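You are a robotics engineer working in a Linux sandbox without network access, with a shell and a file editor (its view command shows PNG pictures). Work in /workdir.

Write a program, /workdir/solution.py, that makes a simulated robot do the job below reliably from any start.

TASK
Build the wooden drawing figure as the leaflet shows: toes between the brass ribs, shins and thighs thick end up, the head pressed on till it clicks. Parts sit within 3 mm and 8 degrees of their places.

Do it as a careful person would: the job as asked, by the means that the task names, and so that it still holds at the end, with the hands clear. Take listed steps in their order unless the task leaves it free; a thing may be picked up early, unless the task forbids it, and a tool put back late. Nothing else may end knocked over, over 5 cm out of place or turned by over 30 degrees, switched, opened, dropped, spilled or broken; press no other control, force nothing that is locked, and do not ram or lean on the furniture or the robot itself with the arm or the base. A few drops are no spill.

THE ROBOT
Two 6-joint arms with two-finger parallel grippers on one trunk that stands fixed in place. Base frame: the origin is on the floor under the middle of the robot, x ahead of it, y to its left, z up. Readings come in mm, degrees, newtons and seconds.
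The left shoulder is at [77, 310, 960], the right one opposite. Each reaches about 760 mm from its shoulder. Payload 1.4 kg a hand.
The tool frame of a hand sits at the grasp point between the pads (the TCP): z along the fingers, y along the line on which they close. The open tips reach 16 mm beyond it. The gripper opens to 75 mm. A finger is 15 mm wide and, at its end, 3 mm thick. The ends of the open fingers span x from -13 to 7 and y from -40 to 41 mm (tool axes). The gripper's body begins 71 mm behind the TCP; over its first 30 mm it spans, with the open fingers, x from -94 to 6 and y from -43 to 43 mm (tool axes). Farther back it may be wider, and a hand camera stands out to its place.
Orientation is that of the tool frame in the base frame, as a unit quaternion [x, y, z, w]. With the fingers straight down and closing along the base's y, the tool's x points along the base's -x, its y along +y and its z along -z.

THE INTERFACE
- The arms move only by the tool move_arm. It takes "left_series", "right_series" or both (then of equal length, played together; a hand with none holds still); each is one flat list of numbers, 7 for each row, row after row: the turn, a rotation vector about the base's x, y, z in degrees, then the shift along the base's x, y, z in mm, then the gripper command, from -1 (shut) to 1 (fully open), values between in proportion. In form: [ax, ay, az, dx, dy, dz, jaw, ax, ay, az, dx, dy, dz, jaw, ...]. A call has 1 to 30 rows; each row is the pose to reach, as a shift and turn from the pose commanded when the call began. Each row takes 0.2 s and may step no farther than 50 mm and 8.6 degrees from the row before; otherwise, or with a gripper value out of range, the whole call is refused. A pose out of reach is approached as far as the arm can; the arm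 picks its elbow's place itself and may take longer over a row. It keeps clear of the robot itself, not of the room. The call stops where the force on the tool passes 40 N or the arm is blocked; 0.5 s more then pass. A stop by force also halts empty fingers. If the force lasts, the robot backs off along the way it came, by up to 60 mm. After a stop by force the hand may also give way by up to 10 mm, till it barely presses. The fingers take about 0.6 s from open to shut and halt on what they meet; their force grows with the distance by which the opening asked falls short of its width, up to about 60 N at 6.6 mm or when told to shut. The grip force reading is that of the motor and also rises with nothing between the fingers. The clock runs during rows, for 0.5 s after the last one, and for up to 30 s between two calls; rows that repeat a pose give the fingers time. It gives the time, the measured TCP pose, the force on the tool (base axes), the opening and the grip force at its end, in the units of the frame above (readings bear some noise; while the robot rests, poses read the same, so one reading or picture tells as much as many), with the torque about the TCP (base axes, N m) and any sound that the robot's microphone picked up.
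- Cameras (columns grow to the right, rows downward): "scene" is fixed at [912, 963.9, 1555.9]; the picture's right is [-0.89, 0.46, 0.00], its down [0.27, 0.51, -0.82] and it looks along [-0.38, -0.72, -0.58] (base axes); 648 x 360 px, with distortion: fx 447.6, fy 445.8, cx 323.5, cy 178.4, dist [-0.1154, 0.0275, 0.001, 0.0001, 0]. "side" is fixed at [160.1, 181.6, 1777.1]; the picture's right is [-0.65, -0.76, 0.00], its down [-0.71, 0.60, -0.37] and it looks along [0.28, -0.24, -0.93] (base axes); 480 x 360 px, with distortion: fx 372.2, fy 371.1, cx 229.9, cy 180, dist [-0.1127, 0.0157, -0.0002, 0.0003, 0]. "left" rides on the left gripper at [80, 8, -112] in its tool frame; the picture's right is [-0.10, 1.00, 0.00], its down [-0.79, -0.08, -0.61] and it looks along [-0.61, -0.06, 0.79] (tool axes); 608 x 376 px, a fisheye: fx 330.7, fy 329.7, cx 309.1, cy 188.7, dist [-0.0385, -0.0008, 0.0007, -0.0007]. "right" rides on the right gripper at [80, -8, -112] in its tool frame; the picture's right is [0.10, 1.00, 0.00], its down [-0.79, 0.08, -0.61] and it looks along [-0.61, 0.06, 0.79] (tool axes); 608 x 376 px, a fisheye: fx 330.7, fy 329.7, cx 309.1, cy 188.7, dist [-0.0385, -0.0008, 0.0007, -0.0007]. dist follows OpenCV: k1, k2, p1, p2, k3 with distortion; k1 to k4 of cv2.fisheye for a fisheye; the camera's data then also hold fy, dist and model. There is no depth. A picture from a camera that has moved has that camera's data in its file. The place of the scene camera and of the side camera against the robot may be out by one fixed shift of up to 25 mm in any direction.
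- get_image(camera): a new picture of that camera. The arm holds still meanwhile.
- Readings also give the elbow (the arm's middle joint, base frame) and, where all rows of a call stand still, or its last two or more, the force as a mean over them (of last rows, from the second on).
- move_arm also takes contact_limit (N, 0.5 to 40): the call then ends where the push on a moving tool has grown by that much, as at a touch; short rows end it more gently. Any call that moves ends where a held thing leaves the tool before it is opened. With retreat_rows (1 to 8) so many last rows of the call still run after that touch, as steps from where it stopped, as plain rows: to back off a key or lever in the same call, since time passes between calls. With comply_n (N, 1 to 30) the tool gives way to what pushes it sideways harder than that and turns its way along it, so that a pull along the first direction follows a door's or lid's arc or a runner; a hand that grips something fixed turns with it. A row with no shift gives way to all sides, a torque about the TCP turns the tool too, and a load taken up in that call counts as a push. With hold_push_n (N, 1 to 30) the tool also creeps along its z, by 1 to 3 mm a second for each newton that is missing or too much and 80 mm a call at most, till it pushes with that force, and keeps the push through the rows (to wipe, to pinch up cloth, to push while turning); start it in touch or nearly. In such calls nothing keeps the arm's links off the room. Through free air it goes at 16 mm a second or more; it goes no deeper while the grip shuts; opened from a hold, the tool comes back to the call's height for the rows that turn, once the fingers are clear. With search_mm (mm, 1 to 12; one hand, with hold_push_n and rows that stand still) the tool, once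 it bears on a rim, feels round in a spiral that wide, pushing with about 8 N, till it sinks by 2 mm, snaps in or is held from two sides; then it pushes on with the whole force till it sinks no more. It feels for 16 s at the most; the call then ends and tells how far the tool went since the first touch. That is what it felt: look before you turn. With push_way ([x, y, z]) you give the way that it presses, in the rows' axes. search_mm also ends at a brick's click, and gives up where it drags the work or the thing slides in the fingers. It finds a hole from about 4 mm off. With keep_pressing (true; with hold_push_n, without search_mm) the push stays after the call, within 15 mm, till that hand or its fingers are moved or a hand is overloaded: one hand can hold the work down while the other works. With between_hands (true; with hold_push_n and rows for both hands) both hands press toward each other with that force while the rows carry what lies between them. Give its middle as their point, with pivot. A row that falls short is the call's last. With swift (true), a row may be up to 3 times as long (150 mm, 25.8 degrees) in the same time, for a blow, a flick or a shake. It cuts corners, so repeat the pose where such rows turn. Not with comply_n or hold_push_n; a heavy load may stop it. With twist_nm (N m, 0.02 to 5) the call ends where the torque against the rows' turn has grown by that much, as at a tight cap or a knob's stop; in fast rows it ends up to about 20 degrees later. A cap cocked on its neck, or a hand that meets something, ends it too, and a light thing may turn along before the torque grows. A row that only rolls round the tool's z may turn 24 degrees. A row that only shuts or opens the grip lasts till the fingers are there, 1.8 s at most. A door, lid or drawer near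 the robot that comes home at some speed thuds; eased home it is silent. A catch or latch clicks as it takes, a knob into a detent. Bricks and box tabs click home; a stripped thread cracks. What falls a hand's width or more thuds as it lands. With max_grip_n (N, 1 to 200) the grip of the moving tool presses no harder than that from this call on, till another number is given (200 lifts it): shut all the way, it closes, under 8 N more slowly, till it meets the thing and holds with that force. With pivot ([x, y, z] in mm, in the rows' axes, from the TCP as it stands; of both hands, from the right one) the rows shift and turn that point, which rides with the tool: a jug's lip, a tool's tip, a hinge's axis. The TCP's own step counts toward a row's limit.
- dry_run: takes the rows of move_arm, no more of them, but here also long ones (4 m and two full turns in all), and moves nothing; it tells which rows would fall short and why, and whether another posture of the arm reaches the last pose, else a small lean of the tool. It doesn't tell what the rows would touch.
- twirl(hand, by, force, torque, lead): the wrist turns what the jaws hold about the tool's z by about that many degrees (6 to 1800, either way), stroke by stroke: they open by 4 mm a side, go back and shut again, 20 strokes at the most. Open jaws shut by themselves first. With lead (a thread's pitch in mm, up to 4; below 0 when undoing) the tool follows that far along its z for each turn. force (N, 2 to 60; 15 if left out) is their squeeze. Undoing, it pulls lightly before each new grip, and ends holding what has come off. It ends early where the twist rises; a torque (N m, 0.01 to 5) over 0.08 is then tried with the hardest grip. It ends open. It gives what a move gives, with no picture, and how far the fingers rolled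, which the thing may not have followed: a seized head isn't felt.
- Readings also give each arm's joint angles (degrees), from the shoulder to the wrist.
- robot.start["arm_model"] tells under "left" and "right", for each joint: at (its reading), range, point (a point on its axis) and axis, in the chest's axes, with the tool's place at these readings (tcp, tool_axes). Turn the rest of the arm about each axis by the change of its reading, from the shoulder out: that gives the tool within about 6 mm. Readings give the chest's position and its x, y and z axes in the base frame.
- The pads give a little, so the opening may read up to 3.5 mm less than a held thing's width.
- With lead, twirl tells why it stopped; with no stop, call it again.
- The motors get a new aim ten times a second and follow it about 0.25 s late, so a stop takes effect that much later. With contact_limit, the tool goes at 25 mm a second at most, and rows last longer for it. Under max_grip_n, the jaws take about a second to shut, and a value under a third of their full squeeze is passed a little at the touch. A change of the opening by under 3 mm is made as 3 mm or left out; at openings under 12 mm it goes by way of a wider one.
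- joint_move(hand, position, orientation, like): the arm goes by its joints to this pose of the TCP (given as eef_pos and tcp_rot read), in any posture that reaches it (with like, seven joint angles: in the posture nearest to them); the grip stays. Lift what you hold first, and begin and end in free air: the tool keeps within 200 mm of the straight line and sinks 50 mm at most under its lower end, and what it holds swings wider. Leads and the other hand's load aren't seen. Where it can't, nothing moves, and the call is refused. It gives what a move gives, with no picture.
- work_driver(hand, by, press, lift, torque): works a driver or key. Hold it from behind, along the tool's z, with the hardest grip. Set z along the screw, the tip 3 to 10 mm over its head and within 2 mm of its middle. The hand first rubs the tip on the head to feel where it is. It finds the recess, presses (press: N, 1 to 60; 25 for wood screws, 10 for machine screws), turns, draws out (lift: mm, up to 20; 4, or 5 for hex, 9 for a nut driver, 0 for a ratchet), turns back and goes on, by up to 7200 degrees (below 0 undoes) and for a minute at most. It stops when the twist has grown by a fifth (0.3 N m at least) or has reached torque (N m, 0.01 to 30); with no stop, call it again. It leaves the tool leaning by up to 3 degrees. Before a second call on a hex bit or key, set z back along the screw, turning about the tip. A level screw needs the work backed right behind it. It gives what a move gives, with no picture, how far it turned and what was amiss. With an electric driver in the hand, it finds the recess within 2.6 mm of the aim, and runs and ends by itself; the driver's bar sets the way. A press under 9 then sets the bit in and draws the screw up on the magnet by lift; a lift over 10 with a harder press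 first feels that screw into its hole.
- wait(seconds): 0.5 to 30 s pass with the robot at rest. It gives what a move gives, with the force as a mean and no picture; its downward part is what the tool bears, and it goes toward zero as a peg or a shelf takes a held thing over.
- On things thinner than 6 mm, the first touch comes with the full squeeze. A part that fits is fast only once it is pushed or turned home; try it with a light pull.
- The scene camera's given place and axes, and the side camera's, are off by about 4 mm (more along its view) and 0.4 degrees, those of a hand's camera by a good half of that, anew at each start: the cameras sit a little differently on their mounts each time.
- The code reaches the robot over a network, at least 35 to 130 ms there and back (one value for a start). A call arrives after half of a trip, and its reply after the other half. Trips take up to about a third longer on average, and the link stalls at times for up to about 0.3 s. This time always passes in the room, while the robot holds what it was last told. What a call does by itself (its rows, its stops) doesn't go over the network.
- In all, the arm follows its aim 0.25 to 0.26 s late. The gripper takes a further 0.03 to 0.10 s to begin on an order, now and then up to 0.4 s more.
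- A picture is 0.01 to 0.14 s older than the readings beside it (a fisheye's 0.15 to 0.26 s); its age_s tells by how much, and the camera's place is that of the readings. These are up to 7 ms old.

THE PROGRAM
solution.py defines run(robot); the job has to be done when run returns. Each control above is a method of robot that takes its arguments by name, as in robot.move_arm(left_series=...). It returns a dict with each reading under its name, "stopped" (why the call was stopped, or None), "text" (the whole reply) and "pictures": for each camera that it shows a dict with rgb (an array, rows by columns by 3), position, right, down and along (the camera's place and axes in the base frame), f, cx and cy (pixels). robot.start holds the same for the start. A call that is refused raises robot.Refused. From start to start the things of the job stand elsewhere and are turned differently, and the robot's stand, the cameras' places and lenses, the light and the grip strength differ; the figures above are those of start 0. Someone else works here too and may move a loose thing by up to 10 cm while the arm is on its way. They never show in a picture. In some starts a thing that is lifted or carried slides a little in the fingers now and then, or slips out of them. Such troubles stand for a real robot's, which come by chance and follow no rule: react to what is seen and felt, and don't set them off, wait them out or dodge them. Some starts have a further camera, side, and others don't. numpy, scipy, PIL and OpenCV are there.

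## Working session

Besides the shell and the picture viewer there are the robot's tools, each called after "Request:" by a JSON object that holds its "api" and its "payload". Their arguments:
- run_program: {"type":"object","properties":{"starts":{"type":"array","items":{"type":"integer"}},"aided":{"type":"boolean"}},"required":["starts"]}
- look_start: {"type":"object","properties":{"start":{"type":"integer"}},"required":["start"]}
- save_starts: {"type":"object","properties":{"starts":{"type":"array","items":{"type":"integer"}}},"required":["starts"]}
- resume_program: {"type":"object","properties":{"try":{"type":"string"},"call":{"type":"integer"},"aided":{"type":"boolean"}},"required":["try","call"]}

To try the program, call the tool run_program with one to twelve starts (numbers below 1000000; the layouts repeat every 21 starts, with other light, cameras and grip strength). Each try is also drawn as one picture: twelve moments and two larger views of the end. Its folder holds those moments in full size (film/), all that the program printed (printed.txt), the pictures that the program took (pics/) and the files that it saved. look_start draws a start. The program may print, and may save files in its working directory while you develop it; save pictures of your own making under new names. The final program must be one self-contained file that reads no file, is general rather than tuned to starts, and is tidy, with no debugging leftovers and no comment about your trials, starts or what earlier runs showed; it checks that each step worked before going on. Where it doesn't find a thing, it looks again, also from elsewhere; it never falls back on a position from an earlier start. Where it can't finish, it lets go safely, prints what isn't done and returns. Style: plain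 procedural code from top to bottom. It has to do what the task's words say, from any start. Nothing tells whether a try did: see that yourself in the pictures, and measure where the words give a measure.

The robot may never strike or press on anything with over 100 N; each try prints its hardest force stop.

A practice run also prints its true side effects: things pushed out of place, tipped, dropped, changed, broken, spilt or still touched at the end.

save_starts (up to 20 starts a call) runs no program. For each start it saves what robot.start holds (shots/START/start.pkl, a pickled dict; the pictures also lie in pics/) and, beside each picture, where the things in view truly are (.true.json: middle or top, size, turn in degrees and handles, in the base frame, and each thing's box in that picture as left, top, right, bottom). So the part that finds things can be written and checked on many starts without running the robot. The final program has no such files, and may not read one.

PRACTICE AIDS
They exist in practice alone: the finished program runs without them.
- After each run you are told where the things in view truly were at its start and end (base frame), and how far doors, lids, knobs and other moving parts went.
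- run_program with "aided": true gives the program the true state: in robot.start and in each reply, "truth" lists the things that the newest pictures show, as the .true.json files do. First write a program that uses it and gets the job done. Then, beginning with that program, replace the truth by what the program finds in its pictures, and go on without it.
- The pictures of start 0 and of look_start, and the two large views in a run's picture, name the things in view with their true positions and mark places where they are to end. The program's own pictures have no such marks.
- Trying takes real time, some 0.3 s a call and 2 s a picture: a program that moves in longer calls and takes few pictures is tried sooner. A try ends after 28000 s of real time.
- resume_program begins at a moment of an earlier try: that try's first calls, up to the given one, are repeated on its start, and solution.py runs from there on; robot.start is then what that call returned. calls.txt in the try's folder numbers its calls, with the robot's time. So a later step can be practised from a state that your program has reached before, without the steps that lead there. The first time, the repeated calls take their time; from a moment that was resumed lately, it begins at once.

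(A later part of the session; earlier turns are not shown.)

```bash
cd /workdir; cat src/g_plan.py src/d_parts.py
```

```text
# ---------------------------------------------------------------- keeping clear of things

FOREARM = shape([box((-95, -25), (-38, 38), (-35, 275)), box((-40, 38), (-42, 42), (-40, 40))], step=10)
WRIST = shape([box((-75, 35), (-38, 38), (-32, 106))], step=10)
TRUNK = SimpleNamespace(form=shape([box((-60, 152), (-400, 400), (600, 915))], step=25), T=np.eye(4))
MAT_EDGE = shape([box((-127, 127), (-112, 112), (-20, 9))], step=6)


def body(arm, q, opening):
    """The arm's solids at these joint angles, the fingers first."""
    frames = links(arm, q)
    return hand_solids(frames[6], opening) + [(CAMERA, frames[6] @ arm.mount), (WRIST, frames[3]), (FOREARM, frames[2])]


def other_arm(world, arm):
    return world.arms[arm is world.arms[0]]


def arm_things(arm):
    return as_things(body(arm, joints_now(arm), arm.width) + ([(arm.held.form, hand_pose(arm) @ arm.held.in_hand)] if arm.held else []))


def standing(world, but=None):
    return without_item(world.leaflets + world.fixed + [world.stand] + world.built + world.loose, but)


def gaps(solids, obstacles, far=20.0):
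    """For each posture in a stack: the least distance between the solids and the obstacles, up to far."""
    least = np.full(len(solids[0][1]), far)
    middles, radii = np.array([middle(other) for other in obstacles]), np.array([other.form.radius for other in obstacles])
    for form, T in solids:
        near = distance_to(form, carry(inv(T), middles)) - radii < least[:, None]
        for k in np.flatnonzero(near.any(0)):
            rows = np.flatnonzero(near[:, k])
            relative = inv(obstacles[k].T) @ T[rows]
            for a, b, M in ((form, obstacles[k].form, relative), (obstacles[k].form, form, inv(relative))):
                points = carry(M, a.cloud)
                close = np.nonzero(np.maximum(b.bounds[0] - points, points - b.bounds[1]).max(-1) < least[rows, None])
                np.minimum.at(least, rows[close[0]], distance_to(b, points[close]))
    return least


def bottoms(solids):
    return np.min([(T[..., 2, :3] @ form.corners.T).min(-1) + T[..., 2, 3] for form, T in solids], 0)


def ground_gaps(world, solids):
    return np.minimum(bottoms(solids) - world.table, gaps(solids, as_things([(MAT_EDGE, mat.T) for mat in world.mats])))


def room(world, arm, q, opening, obstacles):
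    """The arm's clearance in each posture. Its fingertips may go nearer to the table than the rest."""
    solids = body(arm, q, opening)
    return np.min([gaps(solids, obstacles + [TRUNK]), ground_gaps(world, solids[:2]) + 2.5, ground_gaps(world, solids[2:]) - 1.5], 0)


def travel_room(world, arm, q):
    other = arm_things(other_arm(world, arm))
    least = np.minimum(room(world, arm, q, arm.width, standing(world)), gaps(body(arm, q, arm.width), other, 45.0) - 25)
    if arm.held:
        load = [(arm.held.form, tool(arm, q) @ arm.held.in_hand)]
        least = np.min([least, gaps(load, standing(world) + other + [TRUNK]), ground_gaps(world, load)], 0)
    return least


def route(world, arm, goal):
    """The shortest way through a few joint postures that keeps clear of everything, or None."""
    ends = np.array([joints_now(arm), goal])
    hands, end_room = tool(arm, ends), travel_room(world, arm, ends)
    backed = [raised(hands, up) @ pose((0, 0, -back)) for up, back in ((30, 0), (70, 0), (130, 0), (0, 40), (30, 70), (80, 60), (0, 110))]
    spread = np.vstack([joints_for(arm, np.vstack(backed)), for_side(arm, SURVEY), [for_side(arm, HOME)],
                        np.repeat(ends, 25, 0) + world.dice.normal((0, -15, 0, 0, 0, 0), (15, 12, 15, 20, 15, 25), (50, 6))])
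    nodes = np.vstack([ends, spread[freedom(arm, spread) > 2]])
    costs, checked = norm((nodes[:, None] - nodes) * (8, 7, 6, 4, 3, 2)) + 30, set()
    for attempt in range(150):
        lengths, before = sparse.csgraph.dijkstra(costs, indices=1, return_predecessors=True)
        if not np.isfinite(lengths[0]):
            break
        way = [0]
        while way[-1] != 1:
            way.append(before[way[-1]])
        leg = next((leg for leg in zip(way, way[1:]) if leg not in checked), None)
        if leg is None:
            return nodes[way[1:]]
        steps = in_steps(arm, nodes[list(leg)], 10)
        from_ends = norm(tool(arm, steps)[:, None, :3, 3] - hands[:, :3, 3])
        checked.add(leg)
        if (travel_room(world, arm, steps) < np.minimum((end_room - 2 + 0.1 * from_ends).min(1), 15)).any():
            costs[leg], costs[leg[::-1]] = np.inf, np.inf
            if attempt == 0:
                costs[2 + np.flatnonzero(travel_room(world, arm, nodes[2:]) < 8)] = np.inf
    return None


# ---------------------------------------------------------------- choosing grips

def grips_at(place, headings, width, cost=0.0, lean=(0, 0, 0)):
    """Hand poses in a part's frame that close on a place: from all round the line of closing, deep in the jaws or at their tips."""
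    return [SimpleNamespace(T=pose(place, lean) @ spin("z", heading) @ spin("y", 180 - pitch) @ pose(np.negative(at)), at=at, width=width, cost=cost + shallow)
            for heading in headings for pitch in np.arange(-180, 180, 6) for at, shallow in (((-1.5, 0, 5), 0), ((0, 0, 10), 0.3), ((1.2, 0, 12.5), 1))]


def end_to_end(length):
    return grips_at((0, 0, length / 2), [0], length, 4, (90, 0, 0))


GRIPS = {"foot": grips_at((0, -4, 7.5), (90, 270), 18) + grips_at((0, -18, 6), (90, 270), 17, 5) + grips_at((0, -13.6, 5), (0, 180), 45, 8),
         "shin": grips_at((0, 0, 30.6), [0], 17.4) + end_to_end(41),
         "ball": grips_at((0, 0, 6.4), [0], 18) + grips_at((0, 0, 6.4), [0], 18, 3, (25, 0, 0)) + end_to_end(12.8),
         "thigh": grips_at((0, 0, 39), [0], 26.4) + end_to_end(54),
         "pelvis": grips_at((0, 0, 12), [0], 29.4) + grips_at((0, 0, 55), (0, 90), 4.8, 0.5),
         "waist": grips_at((0, 0, 8), [0], 26) + grips_at((0, 0, 8), [0], 26, 3, (25, 0, 0)) + end_to_end(16),
         "chest": grips_at((0, 0, 31), [0], 32.4) + grips_at((0, 0, 56.5), (30, 60, 90, 120, 150), 12.2, 3) + end_to_end(58),
         "arm": grips_at((15.5, 0, 0), (0, 180), 16.8) + grips_at((0, 0, 7.3), (-25, 0, 25, 155, 180, 205), 21.6, 1)
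         + grips_at((23.1, 0, -35), np.arange(0, 360, 30), 12.9, 2, (0, -11.8, 0)),
         "head": grips_at((0, 0, 20), [0], 26.8) + end_to_end(36)}
ALL_ROUND = spin("z", np.arange(0, 360, 15))
SAME = {"foot": spin("z", [0]), "arm": spin("z", [0]), "pelvis": spin("z", [0, 180]), "chest": spin("z", [0, 180]),
        "shin": ALL_ROUND, "thigh": ALL_ROUND, "head": ALL_ROUND,
        **{kind: np.vstack([ALL_ROUND, turned_about(FORMS[kind].middle, OVER) @ ALL_ROUND]) for kind in ("ball", "waist")}}


def nearest_fit(item, T):
    """Of the poses that are as good as T for a part, the one that it has to turn least for."""
    turns = turn_of(T @ SAME[item.kind] @ inv(item.T))
    k = norm(turns).argmin()
    return turned_about(T[:3, 3], -turns[k] * UP * (item.kind in ROUND)) @ T @ SAME[item.kind][k]


@cache
def usable_grips(kind):
    """The grips in which the hand doesn't hit the part; passes is how far up the bore's line a rod gets before it meets the hand."""
    usable, rods = [], np.arange(-20, 161, 4)
    for grip in GRIPS[kind]:
        solids = hand_solids(grip.T, grip.width + np.array([SLACK, 0]))
        if (gaps(solids, [thing(kind, np.eye(4))], 3.0) > (2.5, -0.8)).all():
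            met = np.min([distance_to(form, carry(inv(T[1]), rods[:-1, None] * UP)) for form, T in solids], 0) < 4
            usable.append(SimpleNamespace(**vars(grip), passes=rods[np.r_[met, True].argmax()]))
    return usable


def way_off(kind, grip, hand):
    """The direction in which the open hand gets clear of a part: upward if it can, else backward."""
    solids = hand_solids(raised(hand, np.arange(0, RISE + 1, 4)), grip.width + SLACK)
    return UP if gaps(solids, [thing(kind, hand @ inv(grip.T))], 3.0).min() > 2.4 else -hand[:3, 2]


def free_spots(world, item):
    """Roomy, bare places, well inside what is known to be table, where a part could be set down."""
    known = np.vstack([carry(mat.T, mat.form.corners)[:, :2] for mat in world.mats] + [place[None, :2] for place in world.vacated])
    fence, grid = ConvexHull(known).equations, table_grid(2)[::6, ::6][cv2.dilate(world.marks, disc(17))[::6, ::6] < 0.25 + 0.2 * world.setbacks]
    grid = grid[(grid @ fence[:, :2].T + fence[:, 2]).max(1) < -5]
    levels = surface(world, grid[:, None] + lattice((-1, 0, 1), (-1, 0, 1)) * (12 + min(item.form.radius, 35)))
    grid = np.c_[grid, levels[:, 4]][np.ptp(levels, axis=1) == 0]
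    space = np.min([distance_to(other.form, carry(inv(other.T), grid + 8 * UP)) for other in standing(world, item)], 0)
    grid, scores, spots = grid[space > 40], (np.minimum(space, 110) - 0.1 * np.abs(grid[:, 1]) - 0.1 * grid[:, 0])[space > 40], []
    while len(spots) < 8 and len(grid):
        spots.append(grid[scores.argmax()])
        grid, scores = grid[norm(grid - spots[-1]) > 80], scores[norm(grid - spots[-1]) > 80]
    return spots


def rest_poses(world, item, on_its_side):
    """Poses in which a part could be set down: upright, as it lay before, and on its side if that is asked for or it can't stand."""
    spots, turns = pose(np.reshape(free_spots(world, item), (-1, 1, 3))), lying(item.kind)
    upright = turns[turns[:, 2, 2] > 0.99][:20 // min(len(SAME[item.kind]), 2)]
    others = turns[np.abs(turns[:, 2, 2]) < 0.2][::2 + 2 * (item.kind == "arm")] if on_its_side or not len(upright) else turns[:0]
    lay = thing(item.kind, item.T if item.lay is None else item.lay)
    if lay.T[2, 2] < 0.99 and lowest(lay) < world.table + 14:
        others = np.vstack([others, spin("z", np.arange(0, 360, 36)) @ pose(-np.r_[middle(lay)[:2], lowest(lay)]) @ lay.T])
    return [*(spots @ upright).reshape(-1, 4, 4), *(spots[:3] @ others).reshape(-1, 4, 4)]


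def least_room(world):
    return 2.4 - 0.5 * min(world.setbacks, 3)


def may_hold(world, arm, item, hands, openings):
    """The arm's clearance with the hand in each of these poses; none out of reach."""
    q, space = joints_for(arm, hands), np.zeros(len(hands))
    usable = freedom(arm, q) > 2
    space[usable] = room(world, arm, q[usable], np.broadcast_to(openings, len(q))[usable], standing(world, item))
    return space * (space > least_room(world))


def try_hold(world, arm, item, grip, hand, top, threading):
    """Checks the hand's ways to and from a hold. Gives its cost and how far above the hold the hand has to stop."""
    heights, way = np.linspace(top, 0, int(top / 4) + 2), way_off(item.kind, grip, hand)
    space = np.minimum.accumulate(may_hold(world, arm, item, raised(hand, heights), grip.width + SLACK * (way is UP)))
    if way is not UP:
        space = np.minimum(space, may_hold(world, arm, item, pose(np.linspace(0, RISE, 11)[:, None] * way) @ hand, grip.width + SLACK).min())
    may_stop = (space > 0) & ((heights == 0) | (threading and way is UP) & (heights <= top - HOVER - 30))
    costs = np.where(may_stop, 6 / np.clip(space, 0.5, 6) - 1 + 0.03 * heights + (way is not UP), np.inf)
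    return costs.min(), heights[costs.argmin()]


def first_guess(world, arm, item, place, in_part, top, most_askew):
    """For each of these hand poses on a part at a place: the cost of the arm's posture; infinite out of reach or where the table is in the way."""
    upward, costs = place[2] @ in_part, np.full(in_part.shape[:2], np.inf)
    sane = (upward[..., 2] < 0.3) & (np.abs(upward[..., 1]) < most_askew)
    hands, floor = place @ in_part[sane], min(surface(world, place[:3, 3]), lowest(thing(item.kind, place))) + least_room(world)
    solids = hand_solids(hands, 30) + [(CAMERA, hands @ arm.mount)]
    clear = (bottoms(solids[:2]) + 2.5 > floor) & (bottoms(solids[2:]) - 1.5 > world.table + least_room(world))
    sane[sane], hands = clear, hands[clear]
    free = np.min([freedom(arm, joints_for(arm, raised(hands, height))) for height in (top, max(top - RISE, 0))], 0)
    costs[sane] = np.where(free > 2, 8 / np.maximum(free, 2) + 2 * np.abs(hands[:, 2, 1]), np.inf)
    return costs


def cheapest_chain(costs, grip_cost, detours, goals):
    """The holds (arm, place, grip, turn) of the cheapest carries from place 0 to one of the goals, and their cost."""
    holds = costs.min(-1) + grip_cost / 2
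    onward, legs = np.where(goals, 0, np.inf), []
    for _ in range(detours + 1):
        ahead = holds + onward[:, None]
        total = (holds + ahead.min(1)[:, None]).transpose(1, 0, 2).reshape(len(onward), -1)
        legs.insert(0, (total.argmin(1), ahead.argmin(1)))
        onward = np.r_[np.inf, np.inf, total.min(1)[2:]]
    here, chain = 0, []
    for choice, target in legs:
        a, g = divmod(choice[here], len(grip_cost))
        chain += [(a, place, g, costs[a, place, g].argmin()) for place in (here, target[a, g])]
        here = target[a, g]
    return chain, total[0].min()


def plan_move(world, item, seat, detours, later=None):
    """The cheapest way to get a part to a seat, with so many stops on the table; with no seat, to any free spot. Gives its first carry, or None.
    later: the world in which the part is to go on from its first stop."""
    holder, later = next((arm for arm in world.arms if arm.held is item), None), later or world
    grips = ([SimpleNamespace(**vars(item.grip) | {"T": inv(item.in_hand)})] if holder else []) + usable_grips(item.kind)
    grip_cost, passes, widths = np.array([(grip.cost + world.setbacks * world.dice.random(), grip.passes, grip.width) for grip in grips]).T
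    places = np.array([item.T, seat_pose(later, seat) if seat else item.T] + (rest_poses(later, item, detours > 1) if detours or not seat else []))
    tops, number = np.r_[item.rise, seat.lift + HOVER if seat else RISE, np.full(len(places) - 2, RISE)], np.arange(len(places))
    in_part = SAME[item.kind] @ np.array([grip.T for grip in grips])[:, None]
    costs = np.float32([[first_guess(world, arm, item, place, in_part, top, 0.7 if n < 2 else 0.5) for n, place, top in zip(number, places, tops)] for arm in world.arms])
    early_stop = np.where(passes > 0, 0.02 * np.maximum(tops[1] - HOVER - passes, 0), np.inf)
    costs[:, 1] += early_stop[:, None]
    costs[:, 2:] += 2 * (places[2:, 2, 2] < 0.99)[:, None, None]
    stops, screened = np.full_like(costs, np.nan), np.zeros(costs.shape, bool)
    if holder:
        costs[:, 0], hold = np.inf, (int(holder is world.arms[1]), 0, 0, 0)
        costs[hold], stops[hold] = 0, 0
    for tried in range(600):
        chain, cost = cheapest_chain(np.where(np.isnan(stops), costs + 0.01 * tried, costs), grip_cost, detours, number == 1 if seat else number > 1)
        if not np.isfinite(cost):
            break
        hold = next((hold for hold in chain if np.isnan(stops[hold])), None)
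        if hold is None:
            start, end = [places[place] @ in_part[g, t] for _, place, g, t in chain[:2]]
            return SimpleNamespace(arm=world.arms[chain[0][0]], item=item, seat=None if detours else seat, grip=grips[chain[0][2]], cost=cost,
                                   start=start, end=end, stop=stops[chain[1]])
        a, place, g, t = hold
        scene, arm = later if place else world, world.arms[a]
        extra, stops[hold] = try_hold(scene, arm, item, grips[g], places[place] @ in_part[g, t], tops[place], place == 1)
        costs[hold] += max(extra - (early_stop[g] if place == 1 else 0), 0)
        if extra == np.inf:
            rivals = np.where(screened[a, place], np.inf, costs[a, place] + grip_cost[:, None])
            g, t = np.nonzero(rivals < np.sort(rivals, None)[100])
            highest_stop = max(tops[1] - HOVER - 30, 0) * (place == 1)
            blocked = may_hold(scene, arm, item, raised(places[place], highest_stop) @ in_part[g, t], widths[g] + SLACK) == 0
            screened[a, place, g, t], costs[a, place, g[blocked], t[blocked]] = True, np.inf
    return None


def foreseen(world, step):
    """The world with the figure built up to a step."""
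    later = changed(world, built=list(world.built))
    while (seat := open_seats(later)[0]) is not step[0]:
        later.built.append(thing(seat.kind, seat_pose(later, seat)))
        later.built[-1].seat = seat
    return later


def changed(world, **changes):
    return SimpleNamespace(**vars(world) | changes)


# ---------------------------------------------------------------- the kit's shapes; origins at the bottom of the bore, z along it

def bores(*heights, radius=2.8, xs=(0,)):
    return [(x, z, radius) for z in heights for x in xs]


def limb(*rings):
    """A round piece whose rings (z, x of the middle, radii) need not share an axis."""
    return np.vstack([lathe((z, *radii), at=(x, 0, 0), sides=12) for z, x, *radii in rings])


FORMS = {
    "foot": shape([lathe((0, 9), (11.8, 8.5), (15.5, 7.1)),
                   np.vstack([box((-8, 8), [-4], (0, 12.8)), box((-8.8, 8.8), [-27], (0, 8.8)), box((-4.9, 4.9), [-36.3], (0, 5.3))])], bores(0, 15.5)),
    "shin": shape([lathe((0, 5.8), (15, 7.5), (30.6, 8.7), (41, 8.0))], bores(0, 41)),
    "ball": shape([bead(9, 12.8)], bores(0, 12.8), step=1.5),
    "thigh": shape([lathe((0, 7.8), (20, 11.1), (39, 13.2), (54, 11.7))], bores(0, 54)),
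    "pelvis": shape([lathe((0, 28.5, 13), (6.7, 31.3, 14.8), (17.7, 29.2, 13.2), (27.6, 21.3, 9.1), sides=24), pin(0, 2.4, 27, 102)], bores(0, xs=(-18, 18))),
    "waist": shape([bead(13, 16)], bores(0, 16, radius=3.8)),
    "chest": shape([lathe((0, 17.2, 10.6), (16.8, 25.8, 14.8), (29, 28, 16.2), (40.7, 26.8, 15.4), (48.2, 15.3, 8.6), sides=24), lathe((48, 6.1), (58, 6.1)),
                    box((-45.2, 45.2), (-6.4, 6.4), (25.1, 29.7)), pin(-41, 2.4, 29, 46.8), pin(41, 2.4, 29, 46.8)], bores(0, 58, radius=3.6)),
    "arm": shape([bead(10.8, 14.7), limb((10.5, 14.8, 4.9), (4.6, 14.9, 8.4), (-8.5, 17.6, 8.1), (-45, 25.2, 5.8)), bead(6, 10, at=(25.4, 0, -55)),
                  limb((-54, 25.4, 5.5), (-60, 25.5, 6.6), (-82.3, 26.5, 3.8)), limb((-82, 26.5, 3), (-95, 26.6, 3.2, 7), (-103, 26.3, 1.2, 3.1))], bores(14.7, radius=3.6)),
    "head": shape([lathe((0, 7.2), (5, 10.4), (12, 12.5), (20, 13.4), (27, 12.2), (32, 10.2), (36, 4))], bores(0, radius=3.8)),
    "stand": shape([lathe((0, 64.8), (14.7, 64.8), (17.5, 62.3), sides=48)] + [lathe((17, 1.6), (172, 1.6), (175, 0.4), at=(x, 0, 0), sides=6) for x in (-18, 18)]
                   + [box((x - 1, x + 1), (-29, -16), (17, 20)) for x in (-28.8, -6.6, 6.6, 28.8)], step=3),
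    "holder": shape([box((-7.7, 7.7), (-7.7, 7.7), (0, 109)), box((-24, 24), (-7.2, 7.2), (108.4, 117))], step=3),
    "mat": shape([box((-125, 125), (-110, 110), (0, 9))], step=6),
    "peg": shape([lathe((0, 1.6), (10, 1.6), sides=6)]),
    "leaflet": shape([box((-92, 92), (-210, 210), (0, 3)), np.vstack([box((-92, -89), (-210, 210), [0]), box((47, 50), (-210, 210), [262])])]
                     + [np.vstack([box((-89, 81), (y - 1.5, y + 1.5), [2]), box([14], (y - 1.5, y + 1.5), [197])]) for y in (-125, 125)], step=8),
}
ON_RACK = [spin("z", yaw) @ pose((20, 0, 117)) @ spin("y", 4) for yaw in (0, 180)]
RACKS = ("holder", "half rack", "rack")  # with no, one and two arms on it
FORMS |= {RACKS[n]: shape(FORMS["holder"].pieces + [carry(T, piece) for T in ON_RACK[:n] for piece in FORMS["arm"].pieces], step=3) for n in (1, 2)}
FORMS["ribs"] = shape(FORMS["stand"].pieces[3:])
ROUND = ("shin", "ball", "thigh", "waist", "head")
UPRIGHT, OVER = (0, 0, 0), (180, 0, 0)
RESTS = {"foot": [UPRIGHT, (0, 90, 0), (0, -90, 0), (30, 0, 0), (-30, 0, 0)], "shin": [UPRIGHT, (86, 0, 0), OVER], "ball": [UPRIGHT, (90, 0, 0)],
         "thigh": [UPRIGHT, (83, 0, 0), OVER], "pelvis": [UPRIGHT, (97, 0, 0)], "waist": [UPRIGHT, (45, 0, 0), (90, 0, 0)], "chest": [UPRIGHT, (88, 0, 0)],
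         "arm": [(90, 0, 0), (-90, 0, 0)], "head": [UPRIGHT, (86, 0, 0)], **{kind: [UPRIGHT] for kind in RACKS}}


def seats(kind, base, height, top, *places):
    """A step of the leaflet: the part, what it goes on, its poses there, and how far the rod or pin stands above them."""
    return [SimpleNamespace(kind=kind, base=base, T=raised(T, height), lift=top - height) for T in places or [np.eye(4)]]


RODS, SHOULDERS = pose([(-18, 0, 0), (18, 0, 0)]), spin("z", [0, 180]) @ pose((41, 0, 0))
STEPS = [seats("foot", "stand", 17.5, 175, *RODS), seats("shin", "stand", 33, 175, *RODS), seats("ball", "stand", 74, 175, *RODS),
         seats("thigh", "stand", 86.8, 175, *RODS), seats("ball", "stand", 140.8, 175, *RODS), seats("pelvis", "stand", 153.6, 175),
         seats("waist", "pelvis", 27.6, 102), seats("chest", "pelvis", 43.6, 102), seats("arm", "chest", 29.7, 46.8, *SHOULDERS),
         seats("head", "chest", 58, 58)]
HOVER, RISE, SLACK = 14, 40, 12  # mm: above a rod's tip, above a hold, and between the open fingers and a part
KIT = [seat.kind for step in STEPS for seat in step]
BASES = ("pelvis", "chest")


def thing(kind, T):
    return SimpleNamespace(kind=kind, form=FORMS[kind], T=T, margin=0.3, views=None, seat=None, lay=None, rise=RISE, moves=0)


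def middle(item):
    return carry(item.T, item.form.middle)


def on_pin(item):
    return item.seat is not None or item.kind == "arm" and item.T[2, 2] > 0.9


def levelled(T, point):
    """The pose, turned about a point till its z is up."""
    return turned_about(point, unit(np.cross(T[:3, 2], UP)) * angle(T[:3, 2], UP)) @ T


def base_of(world, seat):
    return next(item for item in [world.stand] + world.built if item.kind == seat.base)


def seat_pose(world, seat):
    """The pose of a part in its seat, straight below the tip of what it goes on."""
    tip = base_of(world, seat).T @ raised(seat.T, seat.lift)
    return raised(levelled(tip, tip[:3, 3]), -seat.lift)


def open_seats(world):
    """The empty seats of the first step that isn't done."""
    empty = [[seat for seat in step if all(item.seat is not seat for item in world.built)] for step in STEPS]
    return next(filter(None, empty), [])


def in_hands(world):
    return [arm.held for arm in world.arms if arm.held]


def without_item(items, item):
    return [other for other in items if other is not item]
```

```bash
cd /workdir; cat src/h_look.py src/e_fit.py
```

```text
# ---------------------------------------------------------------- moving and looking closely

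class Mishap(Exception):
    """A step has failed."""


class Lost(Mishap):
    """Something isn't where it was thought to be."""


def require(condition, trouble, kind=Mishap):
    if not condition:
        raise kind(trouble)


def glide(arm, *poses, pace=5, **options):
    """Moves the hand in straight lines. Gives the way from the last pose to where the hand has got."""
    path = [hand_pose(arm)]
    for T in poses:
        start, shares = path[-1], np.linspace(0, 1, int(1.1 * norm(T[:3, 3] - path[-1][:3, 3]) / pace) + 2)[1:, None]
        path += list(turned_about(start[:3, 3], shares * turn_of(T @ inv(start)), shares * (T - start)[:3, 3]) @ start)
    q = joints_for(arm, np.array(path[1:]))
    require((freedom(arm, q) > -10).all(), f"the {arm.name} arm can't reach")
    follow(arm, q, pace, **options)
    return (hand_pose(arm) - poses[-1])[:3, 3]


def close_in(arm, T, within, way=UP):
    """Brings the hand to a pose from above, or from another way, and again from a little way off till it ends that near, sideways."""
    for _ in range(5):
        glide(arm, pose(14 * way) @ T, pose(8 * way) @ T)
        glide(arm, pose(4 * way) @ T, pace=3)
        if norm(np.cross(glide(arm, T, pace=3), way)) < within:
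            break


def note_way_out(arm, hand, distance, way=UP):
    arm.way_out = way, hand[:3, 3] + distance * way


def withdraw(arm):
    """Takes the hand straight out of the tight place that it may be in."""
    if arm.way_out:
        (way, clear), hand, arm.way_out = arm.way_out, hand_pose(arm), None
        if (distance := (clear - hand[:3, 3]) @ way) > 3:
            glide(arm, pose(distance * way) @ hand, pace=8)


def go(world, arm, *goals):
    """Takes the arm to the first of these postures that it finds a free way to."""
    withdraw(arm)
    if arm.astray and travel_room(world, arm, joints_now(arm)[None])[0] > 10:
        regain_aim(arm)
    way = next((way for goal in goals if (way := route(world, arm, goal)) is not None), None)
    require(way is not None, f"the {arm.name} arm finds no free way")
    require(follow(arm, way), f"the {arm.name} arm was stopped")


def park(world, arm):
    if np.abs(joints_now(arm) - for_side(arm, HOME)).max() > 5:
        go(world, arm, for_side(arm, HOME))


def set_jaws(arm, opening, **options):
    arm.opening = min(opening, 75.0)
    send(arm, np.tile(arm.aim, (7, 1)), **options)


def stances():
    """Hand poses whose camera has the origin in view, beyond the fingertips."""
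    heading, pitch, roll, far = lattice(np.arange(0, 360, 15), np.arange(-15, 75, 12), (-25, 0, 25), (175, 215, 270, 350)).T
    return spin("z", heading) @ spin("y", 180 - pitch) @ spin("z", roll) @ pose((-80, 0, 112) - np.outer(far, (-0.375, 0, 0.927)))


STANCES = stances()


def insight(world, arm, eyes, item, spots):
    """For each eye: how much it would tell of the place of some spots on an item, as a 3 x 3 matrix."""
    blockers = [(other.form, other.T, other.margin) for other in standing(world, item) + holding_hand(other_arm(world, arm))]
    share = in_sight(np.tile(spots, (len(eyes), 1)), np.repeat(eyes, len(spots), 0), blockers).reshape(len(eyes), -1).mean(1)
    way = eyes - spots.mean(0)
    return (np.eye(3) - unit(way)[:, :, None] * unit(way)[:, None]) * (share ** 2 * (200 / norm(way)) ** 2)[:, None, None]


def holding_hand(arm):
    return as_things(hand_solids(hand_pose(arm), arm.width) + [(CAMERA, hand_pose(arm) @ arm.mount)], 1) if arm.held else []


def look(world, arm, item, views, also=np.zeros((0, 3))):
    """Takes the picture that adds most to what the views show of an item, and of some further spots."""
    spots = np.vstack([carry(item.T, item.form.cloud[::len(item.form.cloud) // 30 + 1]), also])
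    q = joints_for(arm, pose(spots.mean(0)) @ STANCES)
    q = world.dice.permutation(q[freedom(arm, q) > 5])[:250]
    q = q[travel_room(world, arm, q) > 12]
    require(len(q), f"the {arm.name} camera can't get a view of the {item.kind}")
    eyes = np.vstack([(tool(arm, q) @ arm.mount)[:, :3, 3], *[view.T[:3, 3] for view in views]])
    matrices, ways = insight(world, arm, eyes, item, spots), eyes - spots.mean(0)
    gains = np.log(np.linalg.det(matrices[:len(q)] + matrices[len(q):].sum(0) + 0.03 * np.eye(3))) - 0.001 * norm(q - joints_now(arm))
    gains -= 2 * (angle(ways[:len(q), None], ways[len(q):]) < 25).any(1)
    go(world, arm, *q[np.argsort(-gains)[:6]])
    view = photograph(arm)
    view.other_hand = holding_hand(other_arm(world, arm))
    return view


def nearest_arm(world, item):
    return min(world.arms, key=lambda arm: norm(middle(item) - arm.base[:3, 3]))


def look_twice(world, arm, item, views=(), also=np.zeros((0, 3))):
    first = look(world, arm, item, list(views), also)
    return [*views, first, look(world, arm, item, [*views, first], also)]


def examine(world, item):
    """Settles a loose part's pose from two close views."""
    arm = nearest_arm(world, item)
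    park(world, other_arm(world, arm))
    views = look_twice(world, arm, item)
    poses = item.T[None] if on_pin(item) else np.insert(resting(world, item.kind, middle(item), np.arange(-3, 4, 3)), 0, item.T, 0)
    item.T = search(item.kind, poses, without(views, world.mats + standing(world, item)), 1.5, 6, keep=8)
    item.views = fit([[item]], views, standing(world), doubt=(3, 3, 3, 10, 10, 10), drift=0.7)
    if agreement([item], item.views, standing(world)) < 0.35:
        world.loose, world.refuted, item.views = without_item(world.loose, item), world.refuted + [item], None
        raise Lost(f"the {item.kind} isn't where it was")
    if item.kind in ("ball", "waist") and item.T[2, 2] < 0:
        item.T = item.T @ turned_about(item.form.middle, OVER)
    if angle(item.T[:3, 2], UP) < (15 if item.kind in ROUND else 2.5):
        item.T = levelled(item.T, middle(item))
    if -4 < (gap := lowest(item) - surface(world, middle(item))) < 3:
        item.T = raised(item.T, -gap)


def fit_figure(world, seat, views, drift):
    """Finds the figure in the views. Gives what the seat is on, and the views as corrected."""
    base, others = base_of(world, seat), standing(world) + in_hands(world)
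    rest = [item for item in [world.stand] + world.built if item is not base and item.seat is not seat]
    world.stand.T = levelled(world.stand.T, carry(world.stand.T, 170 * UP))
    for item in world.built:
        item.T = nearest_fit(item, seat_pose(world, item.seat)) if item.kind not in BASES else item.T
    shift_to_fit([base] + rest, views, others, 10)
    views = fit([[base] + rest], views, others, doubt=(2, 2, 2, 0.5, 0.5, 3), drift=drift)
    require(agreement([base] + rest, views, others) > 0.3, "the stand isn't where it was", Lost)
    return base, views


def fit_hold(world, item, seat, views):
    """Finds the held part and what it goes on in the holder's view and the other hand's. Gives how well the part is seen."""
    own, fingers, others = views[0], views[1].other_hand[:2], standing(world) + [item]
    item.T, fixed, drift = own.hand @ item.in_hand, np.full(6, 0.01), np.r_[0.01, np.full(len(views) - 1, 0.7)]
    views = [own] + fit([fingers], [aligned(view, fingers + [item], others, 8) for view in views[1:]], others, doubt=fixed, drift=1)
    base, views = fit_figure(world, seat, views, drift)
    x, z, swing = lattice(np.arange(-8, 9, 2), np.arange(-8, 9, 2), np.arange(-48, 49, 8)).T
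    slid = own.hand @ turned_about(item.grip.at, np.outer(swing, (0, 1, 0)), np.c_[x, 0 * x, z]) @ item.in_hand
    masked, kept = without(views, standing(world)), item.T
    poses = np.array([search(item.kind, poses, masked, 0.8, 2.5) for poses in (kept[None], slid)])
    scores = evidence(item.kind, poses, masked, 0.8)
    item.T = poses[int(scores[1] > scores[0] + 0.15 * abs(scores[0]) + 5)]
    doubt = [(1.5, 0.7, 1.5, 3, 5, 3), (1, 1, 1, 0.3, 0.3, 1) if base is world.stand else (1, 1, 1, 2, 2, 2)]
    views = fit([[item], [base]], views, others, doubt, 2 * drift, (1.5, 1.2, 1, 0.8, 0.8), own.hand[:3, :3])
    item.in_hand = inv(views[0].hand) @ item.T
    return agreement([item], views, others)


# ---------------------------------------------------------------- finding poses in pictures

def as_things(solids, margin=0.3):
    return [SimpleNamespace(form=form, T=T, margin=margin) for form, T in solids]


def outline_of(group, view, others):
    """The edge samples that a view shows of some things, past its own hand, each other and the others."""
    scene = list({id(item): item for item in [*group, *others, *view.other_hand, *as_things(hand_solids(view.hand, view.width), 1)]}.values())
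    parts = [outline(item.form, item.T, view, [(other.form, other.T, other.margin) for other in scene if other is not item]) for item in group]
    return [np.concatenate(column) for column in zip(*parts)]


def edge_rates(group, view, others):
    """The group's outline in a view, how its shifts and turns move that outline, and the weight of each sample."""
    points, pixels, normals, lengths = outline_of(group, view, others)
    rates = pixel_rates(view, points, normals)
    return points, pixels, normals, np.c_[rates, np.radians(np.cross(points - middle(group[0]), rates))], lengths / (1.5 + (rates ** 2).sum(1))


def match_when_shifted(group, view, others, shifts):
    """How well the group's outline fits a view for each of many small shifts; the largest count a little less."""
    points, pixels, normals, _, weights = edge_rates(group, view, others)
    moved = pixels + np.tensordot(shifts, project(view, points + np.eye(3)[:, None]) - pixels, 1)
    return edge_match(blurred(view.edges, 1), moved, normals) @ weights * (1 - 0.1 * (norm(shifts) / shifts.max()) ** 2)


def aligned(view, group, others, reach):
    """A copy of the view, shifted across its line of sight by up to reach mm so that the group fits it best."""
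    shifts = lattice(*[np.arange(-reach, reach + 0.1, 0.5)] * 2) @ np.linalg.svd([middle(group[0]) - view.T[:3, 3]])[2][1:]
    back = pose(-shifts[match_when_shifted(group, view, others, shifts).argmax()])
    return SimpleNamespace(**vars(view) | {"T": back @ view.T, "hand": back @ view.hand})


def shift_to_fit(group, views, others, reach):
    """Shifts the group by up to reach mm to where it fits all the views best."""
    shifts = lattice(*[np.linspace(-reach, reach, 15)] * 3)
    shift = shifts[sum(match_when_shifted(group, view, others, shifts) for view in views).argmax()]
    for item in group:
        item.T = pose(shift) @ item.T


def fit(groups, views, others=(), doubt=((5, 5, 5, 20, 20, 20),), drift=(0.3,), spreads=(2.5, 2, 1.5, 1, 1, 0.8), axes=np.eye(3)):
    """Moves rigid groups of things till their edges lie on those of the pictures, and gives the views as corrected. doubt: for each group, how far
    it may be off (mm along and degrees about the base's axes, or the given axes for the first one); drift: how far each view's place may be off."""
    prior = np.diag(np.r_[np.broadcast_to(doubt, (len(groups), 6)), np.outer(np.broadcast_to(drift, len(views)), (1, 1, 1, 0.12, 0.12, 0.12))].ravel() ** -2.0)
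    prior[:6, :6] = np.kron(np.eye(2), axes) @ prior[:6, :6] @ np.kron(np.eye(2), axes.T)
    x, views, others = np.zeros(len(prior)), [SimpleNamespace(**vars(view)) for view in views], sum(groups, list(others))
    for spread in spreads:
        normal, pull = prior.copy(), -prior @ x
        for k, group in enumerate(groups):
            for v, view in enumerate(views, len(groups)):
                points, pixels, normals, rates, weights = edge_rates(group, view, others)
                if len(points) > 4:
                    offsets, trust = nearest_edges(view, pixels, normals, spread)
                    rates = np.c_[rates, -rates[:, :3], -np.radians(np.cross(points - view.T[:3, 3], rates[:, :3]))]
                    own = np.r_[6 * k:6 * k + 6, 6 * v:6 * v + 6]
                    normal[np.ix_(own, own)] += rates.T * (weights * trust) @ rates
                    pull[own] += rates.T * (weights * trust) @ offsets
        change = np.linalg.solve(normal, pull)
        x += change
        for group, step in zip(groups, change.reshape(-1, 6)):
            move = turned_about(middle(group[0]), step[3:], step[:3])
            for item in group:
                item.T = move @ item.T
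        for view, step in zip(views, change.reshape(-1, 6)[len(groups):]):
            view.T, view.hand = turned_about(view.T[:3, 3], step[3:], step[:3]) @ np.array([view.T, view.hand])
    return views


def agreement(group, views, others):
    """How well the views bear out a group's outline, from 0 to 1."""
    matched, length = 0, 10
    for view in views:
        _, pixels, normals, lengths = outline_of(group, view, others)
        matched += np.max([edge_match(view.edges, pixels + k * normals, normals) for k in (-1, 0, 1)], 0) @ lengths
        length += lengths.sum()
    return matched / length


LOOKS = (spin("z", 137.508 * np.arange(200)) @ spin("y", np.degrees(np.arccos(np.linspace(-0.995, 0.995, 200)))))[:, :3, 2]


@cache
def silhouettes(kind):
    """For each direction of view: evenly spread samples of the outline, as points, directions and the length that each stands for."""
    form, rows = FORMS[kind], []
    count = int(np.clip(form.radius, 20, 64))
    for look in LOOKS:
        chosen = edges_seen(form, form.middle + 400 * look)
        way = np.cumsum(norm(np.cross(form.along[chosen], look)))
        chosen = chosen[np.searchsorted(way, (np.arange(count) + 0.5) / count * way[-1])]
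        rows.append(np.c_[form.points[chosen], unit(form.along[chosen]) * way[-1] / count])
    return np.float32(rows)


def clues(view, blur):
    """For each pixel, in thousandths: its edge, blurred, whether it counts, and its brightness."""
    if blur not in view.fields:
        counts = view.free.copy()
        for item in view.other_hand:
            for piece in item.form.pieces:
                cv2.fillConvexPoly(counts, cv2.convexHull(np.int32(project(view, carry(item.T, piece)))), 0)
        for item in view.known:
            _, pixels, normals, lengths = outline(item.form, item.T, view)
            half = normals[:, ::-1] * (1, -1) * lengths[:, None] / 2
            cv2.polylines(counts, np.int32(np.stack([pixels - half, pixels + half], 1) + 0.5), False, 0, 2)
        edges = blurred(view.edges * counts[..., None], blur) * (1 + 0.64 * blur ** 2) ** 0.5
        view.fields[blur] = np.int16(1000 * np.dstack([edges, counts, view.tones[..., 0]]))
    return view.fields[blur]


def evidence(kind, poses, views, blur):
    """For each pose: the length of outline, in pixels, that the views confirm, less a price for each pixel that they should. Dark bores add to it."""
    total, form, undo = 0, FORMS[kind], inv(poses)
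    for view in views:
        eyes, local = carry(undo, view.T[:3, 3]), np.float32(inv(view.T) @ poses)
        rows = silhouettes(kind)[((eyes - form.middle) @ LOOKS.T).argmax(1)]
        points = rows[..., :3] @ np.swapaxes(local[:, :3, :3], 1, 2) + local[:, None, :3, 3]
        pixels = through_lens(view, points)
        dx, dy = np.moveaxis(through_lens(view, points + rows[..., 3:] @ np.swapaxes(local[:, :3, :3], 1, 2)) - pixels, -1, 0)
        a, b, counts, _ = np.moveaxis(sample(clues(view, blur), pixels) * np.float32(0.001), -1, 0)
        length = np.hypot(dx, dy) + 1e-6
        total = total + ((a * (dy * dy - dx * dx) - 2 * b * dx * dy) / length - 0.2 * counts * length).sum(1)
        for x, z, radius in form.holes:
            facing = np.maximum(unit(eyes - (x, 0, z))[:, 2] * (1 if z else -1) - 0.2, 0)
            around = sample(clues(view, blur), through_lens(view, carry(local, lathe((z, 0), (z, radius + 2.2), at=(x, 0, 0), sides=5)[4:]))) / 1000
            darker = np.clip((around[:, 1:, 3].mean(1) - around[:, 1:, 3].std(1) - around[:, 0, 3]) / 0.15, -1, 1)
            total += 4 * radius * view.f[0] / norm(eyes) * facing * darker * around[..., 2].min(1)
    return total


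def without(views, items):
    """Copies of the views in which the outlines of these things don't count."""
    return [SimpleNamespace(**vars(view) | {"known": items, "fields": {}}) for view in views]


def search(kind, poses, views, shift, turn, keep=4):
    """A random search with shrinking steps (mm, degrees) for the best pose. The poses to begin with come in groups; the best of a few groups are tried."""
    def moved(steps):
        return turned_about(carry(poses, FORMS[kind].middle), steps[..., 3:], steps[..., :3]) @ poses

    dice, poses = np.random.default_rng(0), poses.reshape(len(poses), -1, 4, 4)
    scores = evidence(kind, poses.reshape(-1, 4, 4), views, 2).reshape(len(poses), -1)
    poses = poses[np.arange(len(poses)), scores.argmax(1)][np.argsort(-scores.max(1))[:keep]]
    for size, blur in ((1, 2), (0.8, 2), (0.6, 1.3), (0.5, 1.3), (0.4, 1.3), (0.3, 0.8), (0.2, 0.8), (0.15, 0.8)):
        steps = size * dice.normal(size=(48, len(poses), 6)) * np.r_[np.broadcast_to(shift, 3), np.broadcast_to(turn, 3)]
        scores = evidence(kind, moved(steps).reshape(-1, 4, 4), views, blur).reshape(48, -1)
        poses = moved(np.take_along_axis(steps, np.argsort(-scores, 0)[:5, :, None], 0).mean(0))
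    return poses[evidence(kind, poses, views, 0.8).argmax()]
```

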